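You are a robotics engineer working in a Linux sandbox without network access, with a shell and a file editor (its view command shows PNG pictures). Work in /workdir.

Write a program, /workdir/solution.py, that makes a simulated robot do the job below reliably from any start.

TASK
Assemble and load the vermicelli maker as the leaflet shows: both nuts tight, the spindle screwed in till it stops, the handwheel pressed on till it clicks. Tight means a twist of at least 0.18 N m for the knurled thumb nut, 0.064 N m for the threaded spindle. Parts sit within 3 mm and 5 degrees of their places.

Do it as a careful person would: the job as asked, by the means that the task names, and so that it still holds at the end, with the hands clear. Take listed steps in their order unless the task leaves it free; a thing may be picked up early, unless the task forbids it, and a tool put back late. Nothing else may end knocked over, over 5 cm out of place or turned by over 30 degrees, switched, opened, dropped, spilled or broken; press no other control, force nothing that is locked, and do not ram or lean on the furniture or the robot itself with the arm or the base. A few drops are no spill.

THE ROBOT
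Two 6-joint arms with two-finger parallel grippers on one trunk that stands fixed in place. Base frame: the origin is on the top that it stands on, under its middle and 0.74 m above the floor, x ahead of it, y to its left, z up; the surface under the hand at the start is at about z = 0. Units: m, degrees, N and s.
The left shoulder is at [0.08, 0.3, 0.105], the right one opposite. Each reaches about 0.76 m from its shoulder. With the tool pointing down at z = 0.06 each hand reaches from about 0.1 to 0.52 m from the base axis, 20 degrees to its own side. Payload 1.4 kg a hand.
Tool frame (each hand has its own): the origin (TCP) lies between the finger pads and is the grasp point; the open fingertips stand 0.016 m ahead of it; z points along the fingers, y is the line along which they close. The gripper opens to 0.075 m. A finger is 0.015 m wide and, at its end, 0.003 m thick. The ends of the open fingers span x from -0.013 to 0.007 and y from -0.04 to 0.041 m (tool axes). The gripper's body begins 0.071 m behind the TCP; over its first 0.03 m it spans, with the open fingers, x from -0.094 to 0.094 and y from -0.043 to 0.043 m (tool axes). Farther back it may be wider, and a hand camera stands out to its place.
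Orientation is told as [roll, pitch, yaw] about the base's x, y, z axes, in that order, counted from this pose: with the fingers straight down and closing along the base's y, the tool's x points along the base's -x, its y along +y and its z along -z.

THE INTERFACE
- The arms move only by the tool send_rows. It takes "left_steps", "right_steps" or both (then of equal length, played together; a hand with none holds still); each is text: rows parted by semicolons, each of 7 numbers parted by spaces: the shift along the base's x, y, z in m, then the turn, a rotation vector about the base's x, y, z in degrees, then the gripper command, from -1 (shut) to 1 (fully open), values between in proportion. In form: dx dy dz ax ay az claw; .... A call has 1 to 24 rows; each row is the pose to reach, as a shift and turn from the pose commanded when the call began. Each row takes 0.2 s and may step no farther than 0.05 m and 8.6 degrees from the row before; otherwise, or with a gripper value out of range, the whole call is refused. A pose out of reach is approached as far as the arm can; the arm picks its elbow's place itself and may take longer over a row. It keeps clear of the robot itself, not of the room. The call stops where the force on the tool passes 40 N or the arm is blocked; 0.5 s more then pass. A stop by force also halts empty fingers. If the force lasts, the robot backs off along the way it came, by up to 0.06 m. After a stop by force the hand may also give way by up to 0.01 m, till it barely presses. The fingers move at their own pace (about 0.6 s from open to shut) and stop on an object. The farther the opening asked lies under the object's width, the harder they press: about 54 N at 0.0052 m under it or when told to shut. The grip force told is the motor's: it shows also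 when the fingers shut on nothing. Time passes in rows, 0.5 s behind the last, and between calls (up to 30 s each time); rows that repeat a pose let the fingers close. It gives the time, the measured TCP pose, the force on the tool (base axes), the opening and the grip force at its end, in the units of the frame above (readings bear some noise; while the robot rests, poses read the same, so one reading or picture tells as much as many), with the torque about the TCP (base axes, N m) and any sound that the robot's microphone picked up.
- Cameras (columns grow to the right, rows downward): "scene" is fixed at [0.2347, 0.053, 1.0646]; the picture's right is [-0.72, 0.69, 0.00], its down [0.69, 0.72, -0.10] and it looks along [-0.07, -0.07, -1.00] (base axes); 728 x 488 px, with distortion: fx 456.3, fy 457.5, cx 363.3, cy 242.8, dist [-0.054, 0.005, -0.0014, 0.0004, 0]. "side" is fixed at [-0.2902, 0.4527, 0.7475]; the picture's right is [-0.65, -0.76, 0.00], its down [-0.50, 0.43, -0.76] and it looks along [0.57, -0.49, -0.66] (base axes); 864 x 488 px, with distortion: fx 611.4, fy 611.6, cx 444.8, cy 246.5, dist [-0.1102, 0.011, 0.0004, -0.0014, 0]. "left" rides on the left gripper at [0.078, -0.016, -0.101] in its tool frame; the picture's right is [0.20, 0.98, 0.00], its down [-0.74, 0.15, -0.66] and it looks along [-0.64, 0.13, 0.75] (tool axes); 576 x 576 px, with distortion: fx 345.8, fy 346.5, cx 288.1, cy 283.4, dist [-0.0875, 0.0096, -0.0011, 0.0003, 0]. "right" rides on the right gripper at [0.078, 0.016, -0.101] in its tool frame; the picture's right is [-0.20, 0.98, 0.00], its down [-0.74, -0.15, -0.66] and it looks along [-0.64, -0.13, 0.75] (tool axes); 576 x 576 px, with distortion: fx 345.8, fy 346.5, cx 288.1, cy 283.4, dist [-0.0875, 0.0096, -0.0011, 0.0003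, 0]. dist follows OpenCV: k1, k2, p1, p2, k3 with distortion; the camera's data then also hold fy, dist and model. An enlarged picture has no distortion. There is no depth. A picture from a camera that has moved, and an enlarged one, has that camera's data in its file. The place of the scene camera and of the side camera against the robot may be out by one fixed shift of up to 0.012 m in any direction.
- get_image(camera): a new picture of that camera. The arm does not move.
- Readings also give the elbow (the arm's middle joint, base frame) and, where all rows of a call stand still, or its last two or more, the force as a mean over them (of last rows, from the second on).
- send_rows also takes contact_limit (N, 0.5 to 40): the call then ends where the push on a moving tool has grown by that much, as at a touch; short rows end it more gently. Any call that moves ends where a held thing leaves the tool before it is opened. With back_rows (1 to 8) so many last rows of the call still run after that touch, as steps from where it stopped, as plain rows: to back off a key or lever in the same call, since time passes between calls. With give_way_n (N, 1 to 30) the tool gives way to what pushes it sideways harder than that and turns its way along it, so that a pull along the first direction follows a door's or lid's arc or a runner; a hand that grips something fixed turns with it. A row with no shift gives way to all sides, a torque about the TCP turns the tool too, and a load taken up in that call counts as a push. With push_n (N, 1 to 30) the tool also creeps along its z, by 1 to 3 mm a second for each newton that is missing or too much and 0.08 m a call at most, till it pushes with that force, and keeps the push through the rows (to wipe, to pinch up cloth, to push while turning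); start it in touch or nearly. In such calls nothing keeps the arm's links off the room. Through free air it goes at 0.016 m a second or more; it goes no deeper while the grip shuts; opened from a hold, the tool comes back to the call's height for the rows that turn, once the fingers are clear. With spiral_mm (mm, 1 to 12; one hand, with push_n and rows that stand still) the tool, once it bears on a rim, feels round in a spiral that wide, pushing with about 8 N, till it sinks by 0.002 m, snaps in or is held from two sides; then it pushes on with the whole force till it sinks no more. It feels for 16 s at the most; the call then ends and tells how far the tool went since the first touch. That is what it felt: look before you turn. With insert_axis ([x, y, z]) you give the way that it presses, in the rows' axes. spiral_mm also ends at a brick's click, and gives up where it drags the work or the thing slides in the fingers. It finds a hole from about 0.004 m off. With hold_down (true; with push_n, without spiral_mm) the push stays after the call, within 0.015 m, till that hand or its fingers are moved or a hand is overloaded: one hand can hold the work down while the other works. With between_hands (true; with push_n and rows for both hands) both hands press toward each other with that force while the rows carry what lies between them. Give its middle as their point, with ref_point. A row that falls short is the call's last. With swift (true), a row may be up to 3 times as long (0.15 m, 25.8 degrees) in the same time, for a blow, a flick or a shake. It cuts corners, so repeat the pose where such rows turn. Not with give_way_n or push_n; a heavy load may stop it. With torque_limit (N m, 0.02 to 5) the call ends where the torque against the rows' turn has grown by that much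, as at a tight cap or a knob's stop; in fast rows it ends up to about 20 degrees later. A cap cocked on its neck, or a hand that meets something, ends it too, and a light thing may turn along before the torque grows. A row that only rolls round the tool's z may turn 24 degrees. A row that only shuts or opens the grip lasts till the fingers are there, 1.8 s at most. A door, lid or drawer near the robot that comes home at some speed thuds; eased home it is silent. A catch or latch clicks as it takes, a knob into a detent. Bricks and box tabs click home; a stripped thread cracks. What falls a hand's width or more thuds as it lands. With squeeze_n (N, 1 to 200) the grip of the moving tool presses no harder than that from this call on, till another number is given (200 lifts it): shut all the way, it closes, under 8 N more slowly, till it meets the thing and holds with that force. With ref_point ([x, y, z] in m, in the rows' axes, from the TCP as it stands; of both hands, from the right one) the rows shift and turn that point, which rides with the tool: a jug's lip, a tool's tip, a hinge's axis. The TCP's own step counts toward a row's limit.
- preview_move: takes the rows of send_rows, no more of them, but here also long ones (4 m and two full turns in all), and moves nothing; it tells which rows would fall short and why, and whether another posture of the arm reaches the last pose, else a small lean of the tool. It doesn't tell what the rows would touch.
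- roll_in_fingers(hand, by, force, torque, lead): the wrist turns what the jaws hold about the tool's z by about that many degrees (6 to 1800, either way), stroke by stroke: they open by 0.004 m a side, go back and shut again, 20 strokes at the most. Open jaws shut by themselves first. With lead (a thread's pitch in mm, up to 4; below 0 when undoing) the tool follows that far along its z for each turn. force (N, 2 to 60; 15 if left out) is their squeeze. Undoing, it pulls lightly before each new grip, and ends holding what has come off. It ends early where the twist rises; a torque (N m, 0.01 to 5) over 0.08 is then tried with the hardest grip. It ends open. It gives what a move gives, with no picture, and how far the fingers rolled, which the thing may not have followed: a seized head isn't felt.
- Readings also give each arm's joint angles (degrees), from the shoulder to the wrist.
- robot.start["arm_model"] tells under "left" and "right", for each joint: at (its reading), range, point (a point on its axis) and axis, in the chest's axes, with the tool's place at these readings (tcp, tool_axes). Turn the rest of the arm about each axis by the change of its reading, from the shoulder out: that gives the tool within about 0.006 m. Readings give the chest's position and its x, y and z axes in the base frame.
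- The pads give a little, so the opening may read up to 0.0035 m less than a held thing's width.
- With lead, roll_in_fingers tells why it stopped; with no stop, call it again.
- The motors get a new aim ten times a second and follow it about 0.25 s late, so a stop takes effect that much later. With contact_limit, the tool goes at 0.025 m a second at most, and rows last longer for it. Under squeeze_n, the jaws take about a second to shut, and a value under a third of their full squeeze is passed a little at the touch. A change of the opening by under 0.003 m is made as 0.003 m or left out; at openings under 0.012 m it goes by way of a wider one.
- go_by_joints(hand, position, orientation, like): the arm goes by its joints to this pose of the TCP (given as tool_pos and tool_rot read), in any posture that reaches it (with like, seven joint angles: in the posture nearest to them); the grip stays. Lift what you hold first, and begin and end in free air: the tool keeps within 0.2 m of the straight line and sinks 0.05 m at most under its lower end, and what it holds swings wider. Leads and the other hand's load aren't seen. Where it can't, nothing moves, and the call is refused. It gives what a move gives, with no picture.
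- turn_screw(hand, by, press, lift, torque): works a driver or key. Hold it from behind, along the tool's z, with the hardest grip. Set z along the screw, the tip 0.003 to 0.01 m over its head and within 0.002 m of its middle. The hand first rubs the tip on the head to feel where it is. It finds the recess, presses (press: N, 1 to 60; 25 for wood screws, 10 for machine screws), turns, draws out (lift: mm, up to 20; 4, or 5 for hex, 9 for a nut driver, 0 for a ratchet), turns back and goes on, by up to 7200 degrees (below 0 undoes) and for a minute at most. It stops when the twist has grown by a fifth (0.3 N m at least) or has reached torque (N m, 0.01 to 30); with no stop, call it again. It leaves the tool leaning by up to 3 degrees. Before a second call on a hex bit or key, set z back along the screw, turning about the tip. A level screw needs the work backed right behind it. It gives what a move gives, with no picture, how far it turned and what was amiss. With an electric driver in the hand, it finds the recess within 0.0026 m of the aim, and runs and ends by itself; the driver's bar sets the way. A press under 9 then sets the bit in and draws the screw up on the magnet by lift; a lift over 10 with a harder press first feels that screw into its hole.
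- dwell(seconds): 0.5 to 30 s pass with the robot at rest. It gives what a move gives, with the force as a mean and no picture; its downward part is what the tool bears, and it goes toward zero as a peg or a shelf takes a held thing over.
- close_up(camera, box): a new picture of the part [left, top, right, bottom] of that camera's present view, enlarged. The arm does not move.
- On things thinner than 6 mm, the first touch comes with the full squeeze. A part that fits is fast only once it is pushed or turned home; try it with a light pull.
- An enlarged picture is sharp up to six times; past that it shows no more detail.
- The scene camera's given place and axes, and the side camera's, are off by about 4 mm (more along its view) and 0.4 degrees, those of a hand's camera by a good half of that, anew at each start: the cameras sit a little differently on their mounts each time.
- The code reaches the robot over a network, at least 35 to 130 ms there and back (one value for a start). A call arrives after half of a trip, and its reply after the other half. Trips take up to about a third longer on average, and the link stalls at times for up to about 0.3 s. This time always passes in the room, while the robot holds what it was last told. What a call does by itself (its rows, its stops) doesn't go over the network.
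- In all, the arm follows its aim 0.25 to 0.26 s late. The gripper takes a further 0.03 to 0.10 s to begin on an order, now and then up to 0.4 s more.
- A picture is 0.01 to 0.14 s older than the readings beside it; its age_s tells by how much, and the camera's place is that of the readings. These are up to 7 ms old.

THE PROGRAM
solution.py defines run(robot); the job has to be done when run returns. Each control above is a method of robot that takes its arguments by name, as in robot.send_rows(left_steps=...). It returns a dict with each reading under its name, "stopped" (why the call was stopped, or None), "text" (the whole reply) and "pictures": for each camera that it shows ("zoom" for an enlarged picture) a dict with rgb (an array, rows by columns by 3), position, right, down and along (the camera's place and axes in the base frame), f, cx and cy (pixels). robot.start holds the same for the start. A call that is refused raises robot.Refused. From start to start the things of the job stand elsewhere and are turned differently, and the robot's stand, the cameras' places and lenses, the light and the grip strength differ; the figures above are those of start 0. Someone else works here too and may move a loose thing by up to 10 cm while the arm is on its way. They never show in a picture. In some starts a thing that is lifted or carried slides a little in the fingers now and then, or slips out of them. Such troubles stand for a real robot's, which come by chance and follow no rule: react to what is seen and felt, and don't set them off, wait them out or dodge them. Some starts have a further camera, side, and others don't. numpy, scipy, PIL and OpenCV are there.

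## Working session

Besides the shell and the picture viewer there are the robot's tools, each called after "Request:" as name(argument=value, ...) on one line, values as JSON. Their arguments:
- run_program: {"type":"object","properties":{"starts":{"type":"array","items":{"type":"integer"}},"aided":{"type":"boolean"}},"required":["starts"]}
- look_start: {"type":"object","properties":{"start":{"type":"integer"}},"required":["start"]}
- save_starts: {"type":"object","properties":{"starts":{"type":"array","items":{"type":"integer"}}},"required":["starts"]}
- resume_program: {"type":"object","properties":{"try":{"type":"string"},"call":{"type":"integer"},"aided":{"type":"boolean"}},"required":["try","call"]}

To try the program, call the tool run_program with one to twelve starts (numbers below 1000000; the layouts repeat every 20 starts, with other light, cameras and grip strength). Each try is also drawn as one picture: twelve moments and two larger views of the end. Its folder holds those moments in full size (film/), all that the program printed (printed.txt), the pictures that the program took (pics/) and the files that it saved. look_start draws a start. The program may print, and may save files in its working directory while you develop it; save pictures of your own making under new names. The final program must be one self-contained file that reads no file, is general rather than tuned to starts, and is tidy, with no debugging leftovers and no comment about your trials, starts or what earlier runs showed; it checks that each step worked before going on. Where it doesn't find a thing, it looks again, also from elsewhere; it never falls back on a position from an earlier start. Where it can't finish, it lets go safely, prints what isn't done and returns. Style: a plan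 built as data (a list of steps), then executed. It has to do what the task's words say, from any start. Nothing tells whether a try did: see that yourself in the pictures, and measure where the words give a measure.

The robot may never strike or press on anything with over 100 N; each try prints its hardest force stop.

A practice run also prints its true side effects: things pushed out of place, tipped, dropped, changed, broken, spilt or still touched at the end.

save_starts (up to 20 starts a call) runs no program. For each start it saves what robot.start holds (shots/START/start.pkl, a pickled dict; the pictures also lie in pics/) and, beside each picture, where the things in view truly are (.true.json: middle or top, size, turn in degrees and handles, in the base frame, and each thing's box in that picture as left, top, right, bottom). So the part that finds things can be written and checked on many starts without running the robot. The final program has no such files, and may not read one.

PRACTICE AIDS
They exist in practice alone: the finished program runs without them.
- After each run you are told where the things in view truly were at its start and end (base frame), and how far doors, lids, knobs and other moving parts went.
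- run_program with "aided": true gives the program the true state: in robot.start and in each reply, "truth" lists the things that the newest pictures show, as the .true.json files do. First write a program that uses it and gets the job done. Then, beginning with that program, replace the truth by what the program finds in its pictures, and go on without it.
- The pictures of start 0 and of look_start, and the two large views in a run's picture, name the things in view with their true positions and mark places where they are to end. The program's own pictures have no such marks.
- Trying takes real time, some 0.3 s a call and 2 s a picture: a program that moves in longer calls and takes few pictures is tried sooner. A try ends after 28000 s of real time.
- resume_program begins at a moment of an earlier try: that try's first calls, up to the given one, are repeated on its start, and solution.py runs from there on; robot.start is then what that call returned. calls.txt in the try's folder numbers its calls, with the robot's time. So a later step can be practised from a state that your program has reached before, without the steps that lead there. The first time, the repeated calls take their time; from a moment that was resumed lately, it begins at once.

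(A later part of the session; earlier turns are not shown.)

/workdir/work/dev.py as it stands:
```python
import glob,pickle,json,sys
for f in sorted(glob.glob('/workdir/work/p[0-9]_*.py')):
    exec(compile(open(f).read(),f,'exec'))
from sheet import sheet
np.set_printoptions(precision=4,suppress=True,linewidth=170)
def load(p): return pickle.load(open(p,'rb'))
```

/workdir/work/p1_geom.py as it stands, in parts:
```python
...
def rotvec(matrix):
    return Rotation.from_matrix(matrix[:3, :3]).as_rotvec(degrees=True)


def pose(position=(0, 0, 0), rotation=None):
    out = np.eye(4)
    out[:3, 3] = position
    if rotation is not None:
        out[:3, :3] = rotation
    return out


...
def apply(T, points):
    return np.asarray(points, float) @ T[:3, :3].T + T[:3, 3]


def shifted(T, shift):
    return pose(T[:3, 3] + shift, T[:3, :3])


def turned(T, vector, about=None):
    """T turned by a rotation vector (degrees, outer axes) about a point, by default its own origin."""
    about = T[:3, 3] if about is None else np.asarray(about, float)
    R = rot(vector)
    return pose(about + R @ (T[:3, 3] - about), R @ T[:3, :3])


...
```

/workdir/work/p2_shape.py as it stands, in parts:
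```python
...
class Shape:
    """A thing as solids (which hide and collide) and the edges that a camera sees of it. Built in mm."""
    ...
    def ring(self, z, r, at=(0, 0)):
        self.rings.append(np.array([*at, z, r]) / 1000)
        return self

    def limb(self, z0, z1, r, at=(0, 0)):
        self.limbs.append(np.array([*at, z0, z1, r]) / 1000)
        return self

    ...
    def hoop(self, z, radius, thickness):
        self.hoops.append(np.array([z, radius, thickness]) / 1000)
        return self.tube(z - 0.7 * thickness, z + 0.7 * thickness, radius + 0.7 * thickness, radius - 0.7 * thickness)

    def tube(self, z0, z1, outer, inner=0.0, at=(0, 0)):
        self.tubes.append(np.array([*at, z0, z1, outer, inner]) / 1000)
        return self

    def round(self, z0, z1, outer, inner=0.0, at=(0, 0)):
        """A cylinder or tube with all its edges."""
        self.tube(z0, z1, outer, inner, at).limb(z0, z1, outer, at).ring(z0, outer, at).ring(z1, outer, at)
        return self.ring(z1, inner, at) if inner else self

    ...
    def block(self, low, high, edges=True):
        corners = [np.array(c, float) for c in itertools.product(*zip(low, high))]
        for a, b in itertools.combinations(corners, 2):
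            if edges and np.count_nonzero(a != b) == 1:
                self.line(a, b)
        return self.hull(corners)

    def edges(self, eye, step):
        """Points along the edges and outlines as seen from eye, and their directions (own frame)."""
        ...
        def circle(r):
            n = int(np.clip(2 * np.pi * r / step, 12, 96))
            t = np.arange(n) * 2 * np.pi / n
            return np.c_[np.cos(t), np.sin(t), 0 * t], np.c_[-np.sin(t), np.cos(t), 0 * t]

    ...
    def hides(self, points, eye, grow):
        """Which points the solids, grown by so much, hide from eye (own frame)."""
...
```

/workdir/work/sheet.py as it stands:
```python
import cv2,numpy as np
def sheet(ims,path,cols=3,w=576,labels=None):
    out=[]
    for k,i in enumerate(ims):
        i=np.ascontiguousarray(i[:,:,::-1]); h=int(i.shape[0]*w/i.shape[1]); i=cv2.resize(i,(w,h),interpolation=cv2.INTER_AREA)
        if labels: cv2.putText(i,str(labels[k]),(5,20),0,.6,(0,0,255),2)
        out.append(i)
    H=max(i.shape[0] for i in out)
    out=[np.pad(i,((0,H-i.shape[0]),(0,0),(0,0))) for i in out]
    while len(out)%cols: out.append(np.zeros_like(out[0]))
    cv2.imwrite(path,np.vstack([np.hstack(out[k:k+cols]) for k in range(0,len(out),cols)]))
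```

View /workdir/work/a.png

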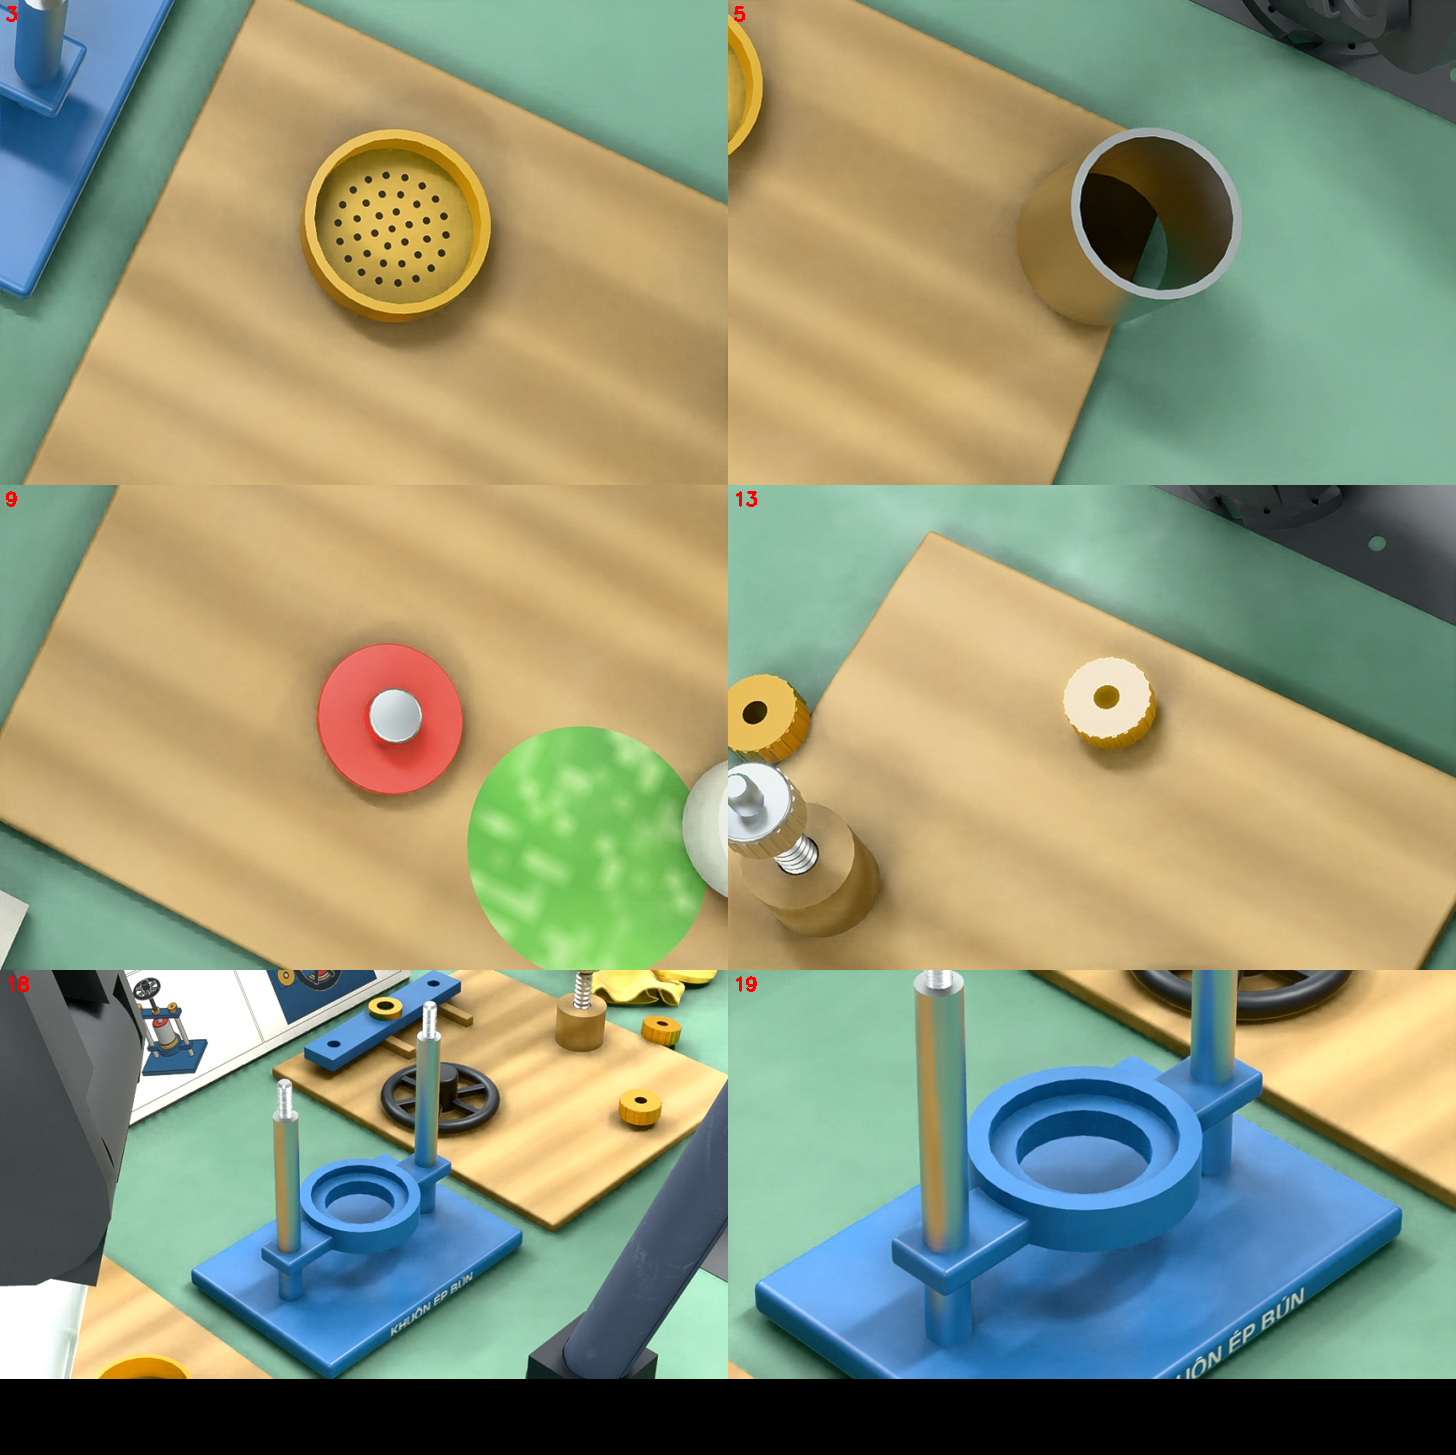

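```bash
cd /workdir/work; cat > p4_view.py <<'EOF'


# ---------------------------------------------------------------- pictures and model fitting

def camera_pose(picture):
    axes = np.array([picture["right"], picture["down"], picture["along"]], float).T
    return pose(picture["position"], Rotation.from_matrix(axes).as_matrix())


class View:
    """A picture without distortion, and where its camera stood."""

    def __init__(self, picture, place=None):
        self.T = camera_pose(picture) if place is None else place
        self.f, self.centre = float(picture["f"]), np.array([picture["cx"], picture["cy"]], float)
        self.rgb = np.ascontiguousarray(picture["rgb"], np.uint8)
        if picture.get("dist") is not None:
            lens = np.array([[self.f, 0, self.centre[0]], [0, picture.get("fy", self.f), self.centre[1]], [0, 0, 1]])
            ideal = lens.copy()
            ideal[1, 1] = self.f
            self.rgb = cv2.undistort(self.rgb, lens, np.array(picture["dist"], float), None, ideal)
        self.size = np.array(self.rgb.shape[1::-1])
        self.blurs = {}

    @property
    def eye(self):
        return self.T[:3, 3]

    def project(self, points):
        local = apply(inv(self.T), np.atleast_2d(points))
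        return self.centre + self.f * local[:, :2] / np.maximum(local[:, 2:], 1e-3), local[:, 2]

    def on_level(self, pixel, z):
        ray = self.T[:3, :3] @ np.append((np.asarray(pixel) - self.centre) / self.f, 1.0)
        return self.eye + ray * (z - self.eye[2]) / ray[2]

    def inside(self, pixels, margin=3):
        return np.all((pixels >= margin) & (pixels <= self.size - 1 - margin), axis=-1)

    def blurred(self, sigma):
        if sigma not in self.blurs:
            self.blurs[sigma] = cv2.GaussianBlur(self.rgb.astype(np.float32), (0, 0), sigma)
        return self.blurs[sigma]

    def sample(self, pixels, sigma=1.0):
        pixels = np.ascontiguousarray(pixels, np.float32)
        grid = pixels if pixels.ndim == 3 else pixels[None]
        values = cv2.remap(self.blurred(sigma), grid, None, cv2.INTER_LINEAR, borderMode=cv2.BORDER_REPLICATE)
        return values if pixels.ndim == 3 else values[0]


class Outline:
    """The visible edge points of a placed shape in one view: pixels, normals and how they move with the shape."""

    def __init__(self, shape, T, view, blockers=(), spacing=7.0):
        eye = apply(inv(T), view.eye)
        points, ways = shape.edges(eye, max(spacing * np.linalg.norm(eye) / view.f, 0.0008))
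        seen = ~shape.hides(points, eye, -0.0003)
        self.index = np.flatnonzero(seen)
        points, ways = apply(T, points[seen]), ways[seen] @ T[:3, :3].T
        pixels, depth = view.project(points)
        seen = view.inside(pixels) & (depth > 0.02)
        for other, place in blockers:
            back = inv(place)
            seen[seen] = ~other.hides(apply(back, points[seen]), apply(back, view.eye), 0.0003)
        self.index, self.points, self.pixels, depth = self.index[seen], points[seen], pixels[seen], depth[seen]
        along = view.project(self.points + 1e-4 * ways[seen])[0] - self.pixels
        along /= np.linalg.norm(along, axis=1, keepdims=True) + 1e-12
        self.normals = np.c_[-along[:, 1], along[:, 0]]
        slope = -np.sum(self.normals * (self.pixels - view.centre), axis=1)
        pull = (np.c_[view.f * self.normals, slope] / depth[:, None]) @ view.T[:3, :3].T
        self.jacobian = np.c_[pull, np.cross(self.points - T[:3, 3], pull)]
        self.view = view

    def profiles(self, reach, stride):
        """Edge strength across each point, at offsets from -reach to reach strides."""
        steps = np.arange(-reach - 1, reach + 2) * stride
        across = self.pixels[:, None] + steps[None, :, None] * self.normals[:, None]
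        along = 2.0 * stride * np.c_[self.normals[:, 1], -self.normals[:, 0]][:, None]
        colour = sum(self.view.sample(across + k * along, 0.9 * stride) for k in (-1, 0, 1)) / 3
        return np.linalg.norm(colour[:, 2:] - colour[:, :-2], axis=2)

    def match(self, reach, stride):
        """For each point the offset (pixels) to the likeliest edge, and how clear that edge is (0 to 1)."""
        strength = self.profiles(reach + 1, stride)
        before, here, after = strength[:, :-2], strength[:, 1:-1], strength[:, 2:]
        clear = np.where((here >= before) & (here > after), here ** 2 / (here ** 2 + 100.0), 0.0)
        steps = np.arange(-reach, reach + 1)
        best = np.argmax(clear * np.exp(-0.5 * (steps / (0.8 * reach)) ** 2), axis=1)
        row = np.arange(len(best))
        a, b, c = before[row, best], here[row, best], after[row, best]
        fine = np.clip(0.5 * (a - c) / np.minimum(a - 2 * b + c, -1e-6), -0.5, 0.5)
        return (steps[best] + fine) * stride, clear[row, best]

    def best_shift(self, radius):
        """The shift in pixels, within a radius, that lays the outline on the picture's edges."""
        scale = max(radius / 20.0, 1.5)
        small = cv2.resize(self.view.rgb, None, fx=1 / scale, fy=1 / scale, interpolation=cv2.INTER_AREA)
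        reach = int(np.ceil(radius / scale))
        maps = np.pad(edge_maps(small), ((0, 0), (reach + 1, reach + 1), (reach + 1, reach + 1)))
        total = np.zeros((2 * reach + 1, 2 * reach + 1), np.float32)
        cells = np.rint((self.pixels + 0.5) / scale - 0.5).astype(int) + 1
        for (u, v), k in zip(cells, direction_bins(self.normals)):
            total += maps[k, v:v + 2 * reach + 1, u:u + 2 * reach + 1]
        steps = np.arange(-reach, reach + 1)
        total *= 1 - 0.1 * (steps[:, None] ** 2 + steps ** 2) / reach ** 2
        v, u = np.unravel_index(np.argmax(total), total.shape)
        return np.array([steps[u], steps[v]]) * scale


def direction_bins(normals):
    return np.rint(np.arctan2(normals[:, 1], normals[:, 0]) / np.pi * 8).astype(int) % 8


def edge_maps(rgb):
    """For eight directions, how clearly (0 to 1) each pixel lies on an edge across that direction."""
    image = cv2.GaussianBlur(rgb.astype(np.float32), (0, 0), 0.7)
    gx, gy = cv2.Sobel(image, -1, 1, 0) / 4, cv2.Sobel(image, -1, 0, 1) / 4
    xx, xy, yy = (gx * gx).sum(axis=2), (gx * gy).sum(axis=2), (gy * gy).sum(axis=2)
    maps = []
    for t in np.arange(8) * np.pi / 8:
        power = np.cos(t) ** 2 * xx + 2 * np.cos(t) * np.sin(t) * xy + np.sin(t) ** 2 * yy
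        maps.append(power / (xx + yy + 200.0) * (power / (xx + yy + 1e-3)) ** 3)
    return np.array(maps, np.float32)


def stiffness(shift, turn, axes=None):
    """A prior on a pose from its spreads (m, degrees; one number or three along the given axes)."""
    axes = np.eye(3) if axes is None else axes[:3, :3]
    out = np.zeros((6, 6))
    out[:3, :3] = axes @ np.diag(np.ones(3) / np.square(shift)) @ axes.T
    out[3:, 3:] = axes @ np.diag(np.ones(3) / np.square(np.radians(turn))) @ axes.T
    return out


class Fit:
    """A fitted pose, with the share of the outline that lies on edges and the information that the fit holds."""

    def __init__(self, T, score, count, information):
        self.T, self.score, self.count, self.information = T, score, count, information


def fit(shape, guess, views, prior, blockers=(), search=0.0, coarse=3):
    """Lay a shape on the edges in the views, starting from a guess that may be off by search (m) across the view."""
    T = guess.copy()
    if search:
        first = Outline(shape, T, views[0], blockers)
        if len(first.pixels) >= 10:
            depth = np.median(views[0].project(first.points)[1])
            shift = first.best_shift(search * views[0].f / depth) * depth / views[0].f
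            T = shifted(T, views[0].T[:3, :2] @ shift)
    information, score, count = np.zeros((6, 6)), 0.0, 0
    for stride in [s for s in (4.0, 3.0, 2.0) if s <= coarse for _ in range(3)] + [1.0] * 4:
        outlines = [o for o in (Outline(shape, T, view, blockers) for view in views) if len(o.pixels)]
        count = sum(len(o.pixels) for o in outlines)
        if count < 10:
            return Fit(guess, 0.0, count, np.zeros((6, 6)))
        offset, clear = np.hstack([o.match(4, stride) for o in outlines])
        J = np.vstack([o.jacobian for o in outlines])
        away = np.r_[T[:3, 3] - guess[:3, 3], np.radians(rotvec(T[:3, :3] @ guess[:3, :3].T))]
        step = np.zeros(6)
        for width in (3.0, 2.0, 1.2, 1.0):
            weight = clear / (1 + ((offset - J @ step) / (width * stride)) ** 2) ** 2 / (2.0 * stride) ** 2
            information = J.T @ (weight[:, None] * J)
            step = np.linalg.solve(information + prior, J.T @ (weight * offset) - prior @ away)
        T = turned(shifted(T, step[:3]), np.degrees(step[3:]))
        score = float(np.mean(clear * np.exp(-0.5 * ((offset - J @ step) / 1.3) ** 2)))
    return Fit(T, score, count, information)
EOF
cat >> dev.py <<'EOF'
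def draw(view,items,blockers=(),img=None):
    im=view.rgb.copy() if img is None else img
    for k,(sh,T) in enumerate(items):
        o=Outline(sh,T,view,blockers,spacing=5)
        for u,v in o.pixels: cv2.circle(im,(int(u*16),int(v*16)),12,[(255,0,255),(0,255,255),(255,0,0),(0,255,0)][k%4],-1,cv2.LINE_AA,4)
    return im
def fit_dims(make,dims,free,items,iters=6,strides=(3,2,2,1,1,1),sig=2.0):
    """items: list of [T, views, prior, blockers]"""
    dims=dict(dims); d0=dict(dims)
    for it,stride in enumerate(strides):
        n=len(free); A=np.eye(n)/sig**2; b=-np.array([dims[k]-d0[k] for k in free])/sig**2
        sh=make(**dims); sc=[]
        for item in items:
            T,views,prior,bl=item
            F=fit(sh,T,views,prior,bl,coarse=stride); item[0]=T=F.T; sc.append(round(F.score,2))
            Js=[];offs=[];cl=[]
            for v in views:
                o=Outline(sh,T,v,bl)
                if not len(o.pixels): continue
                off,c=o.match(4,float(stride))
                eye=apply(inv(T),v.eye); st=max(7*np.linalg.norm(eye)/v.f,0.0008)
                P0=sh.edges(eye,st)[0]; cols=[]
                for k in free:
                    for e in (1e-4,-1e-4):
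                        P1=make(**{**dims,k:dims[k]+e}).edges(eye,st)[0]
                        if len(P1)==len(P0): break
                    dP=((P1-P0)/e)[o.index]@T[:3,:3].T
                    cols.append(np.sum(dP*o.jacobian[:,:3],1))
                Js.append(np.c_[np.array(cols).T,o.jacobian]); offs.append(off); cl.append(c)
            J=np.vstack(Js); off=np.hstack(offs); w=np.hstack(cl)/(1+(off/(2.5*stride))**2)**2/4
            Hh=J.T@(w[:,None]*J); g=J.T@(w*off); Hp=np.linalg.inv(Hh[n:,n:]+prior)
            A+=Hh[:n,:n]-Hh[:n,n:]@Hp@Hh[n:,:n]; b+=g[:n]-Hh[:n,n:]@Hp@g[n:]
        s=np.linalg.solve(A,b)
        for k,x in zip(free,s): dims[k]+=x
    sd=np.sqrt(np.diag(np.linalg.inv(A)))
    print({k:f'{dims[k]:.2f}+-{e:.2f}' for k,e in zip(free,sd)},sc)
    return dims
EOF
cat > t_stand.py <<'EOF'
from dev import *
S=load('../runs/004_start6/shots.pkl')
def stand(bx=60,by=85,bz=12,py=60,pr=7,sh=142,sr=4,top=163,tr=2.9,ro=35,ri=29,rh=22,z0=38,z1=46,z2=52,ax=13,ay=72):
    s=Shape().block((-bx,-by,0),(bx,by,bz))
    s.tube(z0,z1,ro,rh).tube(z1,z2,ro,ri).ring(z2,ro).ring(z2,ri).ring(z1,ri).ring(z1,rh).ring(z0,rh).ring(z0,ro)
    for k in (-1,1):
        at=(0,k*py)
        s.tube(bz,sh,pr,at=at).limb(z1,sh,pr,at).ring(sh,pr,at).tube(sh,top-1,sr,at=at).limb(sh,top-1,sr,at).ring(top,tr,at)
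        s.block((-ax,min(k*33,k*ay),z0),(ax,max(k*33,k*ay),z1),edges=False)
    return s
T0=pose([.21,-.055,0])
groups=[[18,19,20],[21,22,23],[32,33,34],[35,36,37],[38,39,40]]
items=[]
for g in groups:
    V=[View(S[i]['pic']) for i in g]
    pr=stiffness(.02,5)
    F=fit(stand(),T0,V[:1],pr,search=.03); F=fit(stand(),F.T,V[:1],pr)
    print(F.score,F.T[:3,3]-T0[:3,3],rotvec(F.T))
    items.append([F.T,V,pr,()])
import inspect
d={k:v.default for k,v in inspect.signature(stand).parameters.items()}
free='bz py pr sh sr tr ro ri rh z0 z1 z2'.split()
if __name__=='__main__':
  for _ in range(2): d=fit_dims(stand,d,free,items,strides=(4,3,3,2,2,1,1))
  for T,*_ in items: print(T[:3,3]-T0[:3,3],rotvec(T))
  sheet([draw(items[a][1][b],[(stand(**d),items[a][0])]) for a,b in [(0,0),(0,1),(2,0),(3,1),(4,0),(4,2)]],'a.png',cols=3)
EOF
python3 t_stand.py
```

```text
0.6072249784362402 [ 0.0085 -0.0044 -0.0056] [0.8721 0.8161 1.0108]
0.7068774141129894 [-0.0111  0.0014 -0.0122] [ 0.243  -0.0409 -0.2451]
0.6135851462457157 [-0.0003 -0.0102 -0.001 ] [-1.0048  1.4885  1.0403]
0.6087656592283878 [ 0.0031 -0.0067 -0.0013] [-0.9846  1.085   0.4005]
0.4757950160153342 [ 0.0038 -0.0114 -0.0017] [-0.3798 -0.0794  1.0869]
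{'bz': '11.07+-0.11', 'py': '58.88+-0.04', 'pr': '7.08+-0.01', 'sh': '140.65+-0.06', 'sr': '4.05+-0.02', 'tr': '3.04+-0.02', 'ro': '36.53+-0.03', 'ri': '29.52+-0.02', 'rh': '21.15+-0.02', 'z0': '38.09+-0.11', 'z1': '48.12+-0.09', 'z2': '54.26+-0.08'} [0.87, 0.8, 0.8, 0.79, 0.81]
{'bz': '11.08+-0.11', 'py': '58.94+-0.04', 'pr': '7.09+-0.01', 'sh': '140.64+-0.06', 'sr': '4.06+-0.02', 'tr': '3.04+-0.02', 'ro': '36.55+-0.03', 'ri': '29.55+-0.02', 'rh': '21.16+-0.02', 'z0': '38.08+-0.11', 'z1': '48.11+-0.09', 'z2': '54.25+-0.08'} [0.87, 0.8, 0.8, 0.79, 0.81]
[ 0.011  -0.007  -0.0078] [ 0.0245  0.0914 -0.035 ]
[-0.0099  0.0024 -0.0018] [-0.1063  0.5601 -0.0674]
[-0.0005 -0.0096  0.0012] [-1.0035  1.1402  0.8978]
[ 0.003  -0.0067 -0.0001] [-0.5802  0.8112  0.9232]
[ 0.0044 -0.01   -0.0002] [-1.0701  0.7018  0.6823]
```

View /workdir/work/a.png

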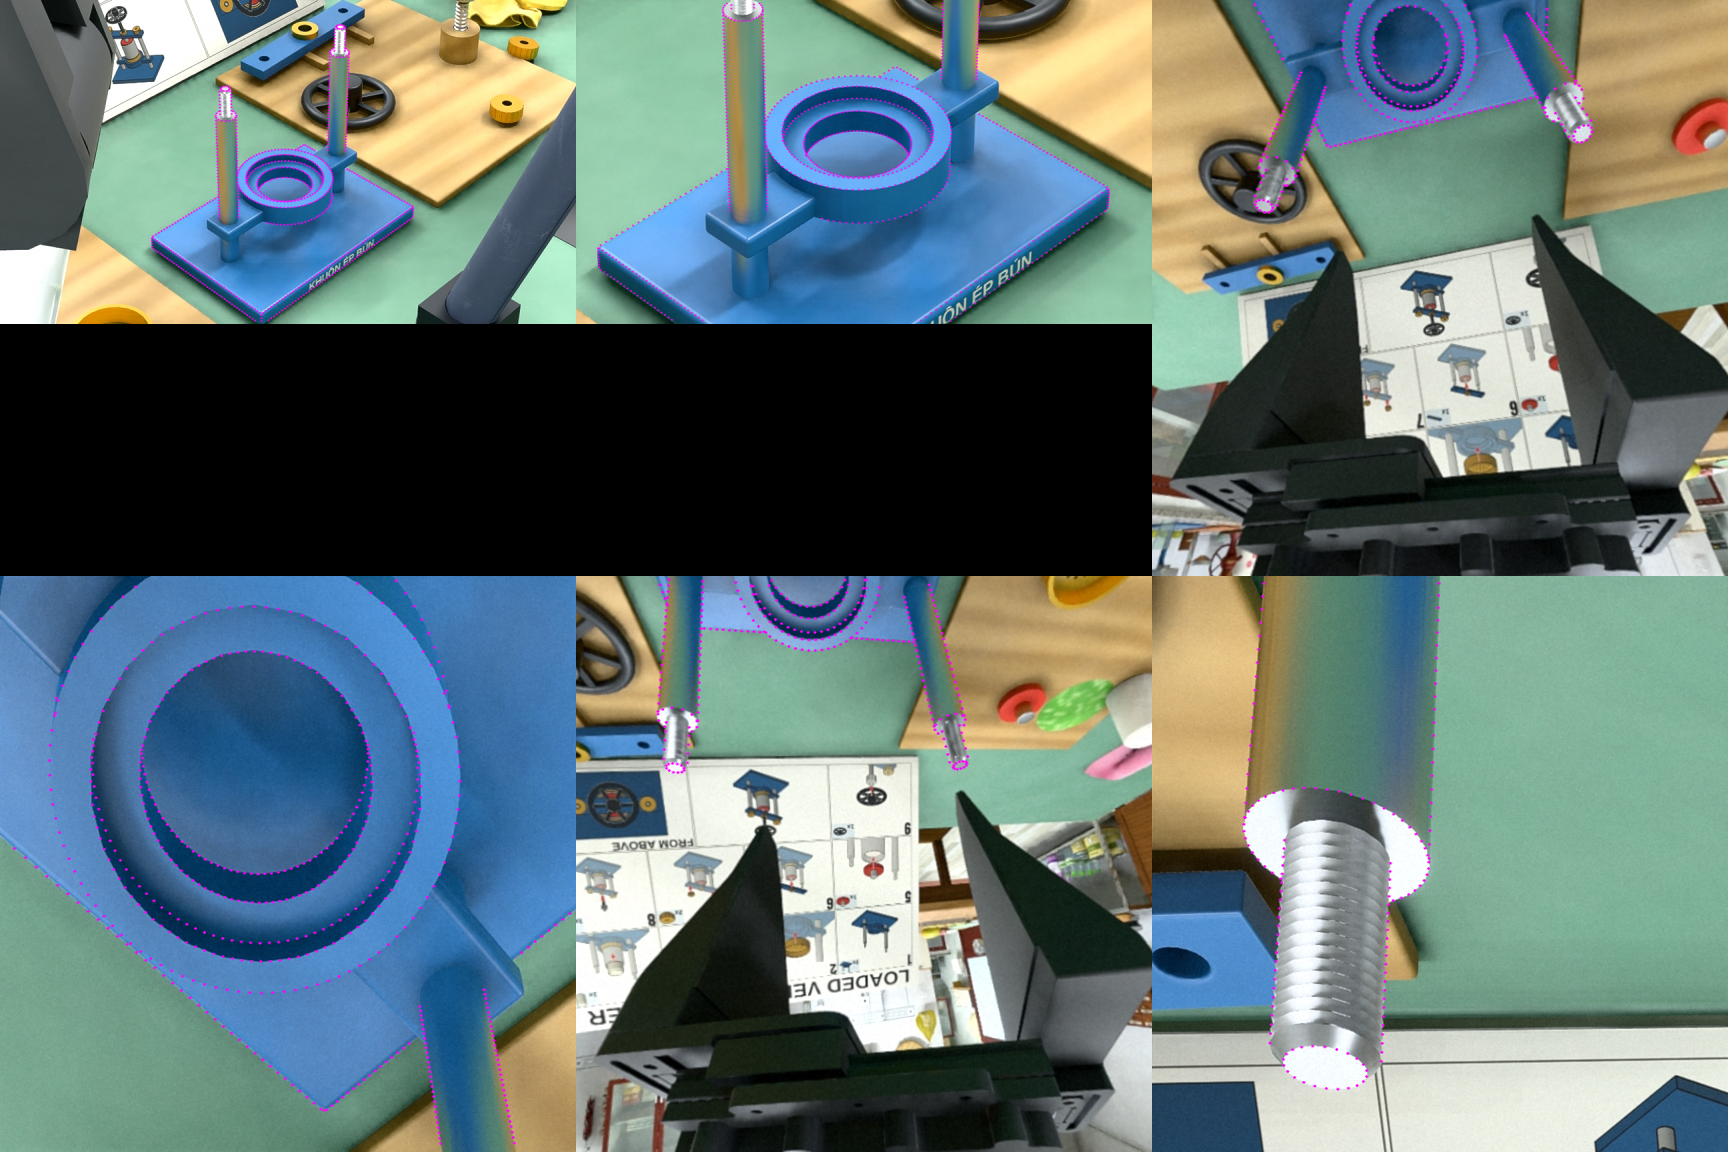

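```bash
cd /workdir/work; cat > t_parts.py <<'EOF'
from dev import *
import inspect, t_stand as ts
S=ts.S
d=dict(ts.d); d.update(py=58,sh=141,ro=36,ri=29.1,rh=20.9,z0=40,z1=50,z2=56)
its=[[T,V,p,b] for T,V,p,b in ts.items]
for _ in range(2): d=fit_dims(ts.stand,d,'bx by bz pr sh sr tr ro ri rh z0 z1 z2'.split(),its,strides=(4,3,2,1,1))
for T,*_ in its: print(T[:3,3]-ts.T0[:3,3],rotvec(T))
corr={'side':ts.T0@inv(its[0][0]),'scene':ts.T0@inv(its[1][0])}
def V(i):
    v=View(S[i]['pic']); v.T=corr.get(S[i]['cam'],np.eye(4))@v.T; return v
def die(r=28.5,ri=25.5,h=18,fl=4,rb=28): return Shape().tube(0,h,r,ri).tube(0,fl,r).ring(h,r).ring(h,ri).ring(fl,ri).ring(0,rb).limb(2,h,r)
def barrel(r=25,ri=22.5,h=68): return Shape().round(0,h,r,ri).ring(0,ri)
def dough(r=21,h=58,rt=20.5,rb=20.5): return Shape().tube(.5,h-.5,r-.3).limb(2,h-2,r).ring(h,rt).ring(0,rb)
def piston(r=21.5,h=10,rs=8,H=23): return Shape().round(0,h,r).round(h,H,rs)
def bar(L=75,W=14,t=10,rb=11,rh=6.2,H=16,rp=4.6,py=58):
    s=Shape().block((-W,-L,0),(W,L,t)).round(t,H,rb,rh)
    return s.ring(t,rp,(0,py)).ring(t,rp,(0,-py))
def nut(r=13.6,H=16,z=4,rh=3.6,rc=8): return Shape().round(z,H,r,rh).round(0,z,rc)
def spindle(rr=6,z0=62,z1=78,r=12.6,rp=5,H=94,rt=3.4,hz=30,hr=17,hi=6.5,rtop=12):
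    return Shape().tube(0,z0,rr).limb(hz,z0,rr).tube(z0,z1,r-.6).limb(z0,z1,r).ring(z0,r).ring(z1,rtop).tube(z1,H-3,rp).limb(z1,H-3,rp).ring(H,rt).ring(z1,rp).round(0,hz,hr,hi)
def wheel(R=37.5,r=4.5,z=4.5,rh=11,H=26): return Shape().hoop(z,R,r).tube(0,H,rh).limb(10,H,rh).ring(H,rh-.2)
jobs=[(die,[.2,.122,.008],0,[[2],[3]],'ri fl rb'),(barrel,[.184,.263,.008],0,[[5]],'ri'),(dough,[.308,.266,.008],0,[[6],[7]],'rt rb'),(piston,[.327,.156,.008],0,[[9]],'h rs'),
(bar,[.379,-.255,.016],4,[[10],[11]],'t rb rh H rp py W'),(nut,[.176,-.295,.008],0,[[12],[13]],'r z rh rc'),(spindle,[.27,-.35,.008],0,[[14],[15],[24,25],[26,27],[28,29]],'rr z0 z1 r rp rt hz hr hi rtop'),(wheel,[.287,-.214,.008],0,[[16],[17],[30,31]],'R r z rh')]
ims=[]
for mk,p,yaw,gs,free in jobs:
    dd={k:v.default for k,v in inspect.signature(mk).parameters.items()}
    items=[]
    for g in gs:
        Vs=[V(i) for i in g]; hand=S[g[0]]['cam']=='right'
        pr=stiffness(.01,2) if hand else stiffness(.001,.3)
        F=fit(mk(),pose(p,rot([0,0,yaw])),Vs[:1],pr,search=.02 if hand else .004)
        items.append([F.T,Vs,pr,()])
    print(mk.__name__)
    for _ in range(2): dd=fit_dims(mk,dd,free.split(),items,strides=(4,3,2,1,1))
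    print([(T[:3,3]-p).round(4) for T,*_ in items])
    for T,Vs,*_ in (items[:1] if mk is not spindle else items[:1]+items[3:4]):
        im=draw(Vs[-1],[(mk(**dd),T)]); h,w=im.shape[:2]; ims.append(im[:,(w-h)//2:(w+h)//2])
sheet(ims,'a.png',cols=3,w=486)
EOF
python3 t_parts.py
```

```text
0.6072249784362402 [ 0.0085 -0.0044 -0.0056] [0.8721 0.8161 1.0108]
0.7068774141129894 [-0.0111  0.0014 -0.0122] [ 0.243  -0.0409 -0.2451]
0.6135851462457157 [-0.0003 -0.0102 -0.001 ] [-1.0048  1.4885  1.0403]
0.6087656592283878 [ 0.0031 -0.0067 -0.0013] [-0.9846  1.085   0.4005]
0.4757950160153342 [ 0.0038 -0.0114 -0.0017] [-0.3798 -0.0794  1.0869]
{'bx': '59.00+-0.04', 'by': '83.92+-0.05', 'bz': '14.12+-0.12', 'pr': '6.98+-0.01', 'sh': '141.04+-0.06', 'sr': '4.00+-0.01', 'tr': '3.00+-0.03', 'ro': '35.94+-0.02', 'ri': '29.05+-0.02', 'rh': '20.80+-0.02', 'z0': '40.54+-0.11', 'z1': '50.39+-0.09', 'z2': '56.39+-0.08'} [0.84, 0.83, 0.81, 0.79, 0.81]
{'bx': '58.64+-0.04', 'by': '83.56+-0.05', 'bz': '14.32+-0.12', 'pr': '6.97+-0.01', 'sh': '141.07+-0.06', 'sr': '3.99+-0.02', 'tr': '2.99+-0.03', 'ro': '35.91+-0.02', 'ri': '29.02+-0.02', 'rh': '20.78+-0.02', 'z0': '40.66+-0.11', 'z1': '50.46+-0.09', 'z2': '56.49+-0.08'} [0.86, 0.78, 0.79, 0.77, 0.81]
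[0.0003 0.004  0.0015] [0.1803 0.1862 0.1281]
[-0.0058  0.0049  0.0104] [0.197  0.0603 0.0313]
[-0.0018 -0.0092  0.0029] [-0.99    1.1664  0.9776]
[ 0.0017 -0.0082  0.0017] [-0.694   0.8577  0.882 ]
[ 0.0021 -0.0104  0.0011] [-1.0993  0.8436  0.637 ]
die
{'ri': '25.49+-0.05', 'fl': '4.25+-0.17', 'rb': '27.48+-0.20'} [0.85, 0.95]
{'ri': '25.50+-0.05', 'fl': '4.22+-0.17', 'rb': '27.48+-2.00'} [0.9, 0.95]
[array([ 0.0026, -0.0021, -0.0024]), array([-0.    , -0.0003, -0.0003])]
barrel
{'ri': '22.31+-0.08'} [0.82]
{'ri': '22.31+-0.08'} [0.82]
[array([ 0.    , -0.0002, -0.0012])]
dough
{'rt': '20.66+-0.06', 'rb': '20.54+-0.15'} [0.48, 0.82]
{'rt': '20.67+-0.06', 'rb': '20.64+-0.15'} [0.5, 0.87]
[array([ 0.0001, -0.0007, -0.0021]), array([-0.0003,  0.0004, -0.0042])]
piston
{'h': '8.87+-1.09', 'rs': '7.52+-0.10'} [0.86]
{'h': '8.35+-1.10', 'rs': '7.51+-0.10'} [0.86]
[array([ 0.    , -0.0005, -0.0001])]
bar
{'t': '9.50+-0.13', 'rb': '12.46+-0.07', 'rh': '6.50+-0.13', 'H': '15.67+-0.17', 'rp': '4.81+-0.11', 'py': '58.12+-0.17', 'W': '13.90+-0.05'} [0.94, 0.86]
{'t': '9.49+-0.13', 'rb': '12.46+-0.07', 'rh': '6.50+-0.13', 'H': '15.67+-0.17', 'rp': '4.81+-0.11', 'py': '58.11+-0.17', 'W': '13.90+-0.05'} [0.94, 0.86]
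[array([ 0.0003, -0.0012,  0.0007]), array([-0.0008, -0.001 , -0.0002])]
nut
{'r': '14.16+-0.07', 'z': '5.13+-0.24', 'rh': '4.18+-0.15', 'rc': '7.37+-0.47'} [0.88, 0.88]
{'r': '14.17+-0.07', 'z': '5.16+-0.24', 'rh': '4.18+-0.15', 'rc': '7.34+-0.48'} [0.88, 0.88]
[array([ 0.0001, -0.0001,  0.0005]), array([-0.0011, -0.0007,  0.0011])]
spindle
{'rr': '5.84+-0.03', 'z0': '62.76+-0.14', 'z1': '78.37+-0.12', 'r': '13.17+-0.05', 'rp': '4.87+-0.03', 'rt': '2.91+-0.09', 'hz': '28.77+-0.19', 'hr': '17.81+-0.05', 'hi': '6.63+-0.04', 'rtop': '12.51+-0.05'} [0.73, 0.76, 0.71, 0.64, 0.74]
{'rr': '5.84+-0.03', 'z0': '63.35+-0.15', 'z1': '78.95+-0.13', 'r': '13.17+-0.04', 'rp': '4.87+-0.03', 'rt': '2.39+-0.10', 'hz': '29.29+-0.18', 'hr': '17.82+-0.05', 'hi': '6.62+-0.04', 'rtop': '12.50+-0.05'} [0.78, 0.75, 0.72, 0.65, 0.74]
[array([-0.0009,  0.0008,  0.0024]), array([-0.0011, -0.0004,  0.0015]), array([-0.0043, -0.0006,  0.003 ]), array([-0.0028, -0.0009,  0.0011]), array([-0.006 , -0.0005,  0.0012])]
wheel
{'R': '37.05+-0.05', 'r': '4.73+-0.02', 'z': '5.46+-0.20', 'rh': '11.13+-0.05'} [0.6, 0.81, 0.78]
{'R': '37.03+-0.05', 'r': '4.73+-0.02', 'z': '5.53+-0.20', 'rh': '11.16+-0.05'} [0.62, 0.81, 0.78]
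[array([ 0.0014, -0.0023, -0.0012]), array([-0.0012, -0.0015, -0.0024]), array([-0.0012, -0.0036,  0.0007])]
```

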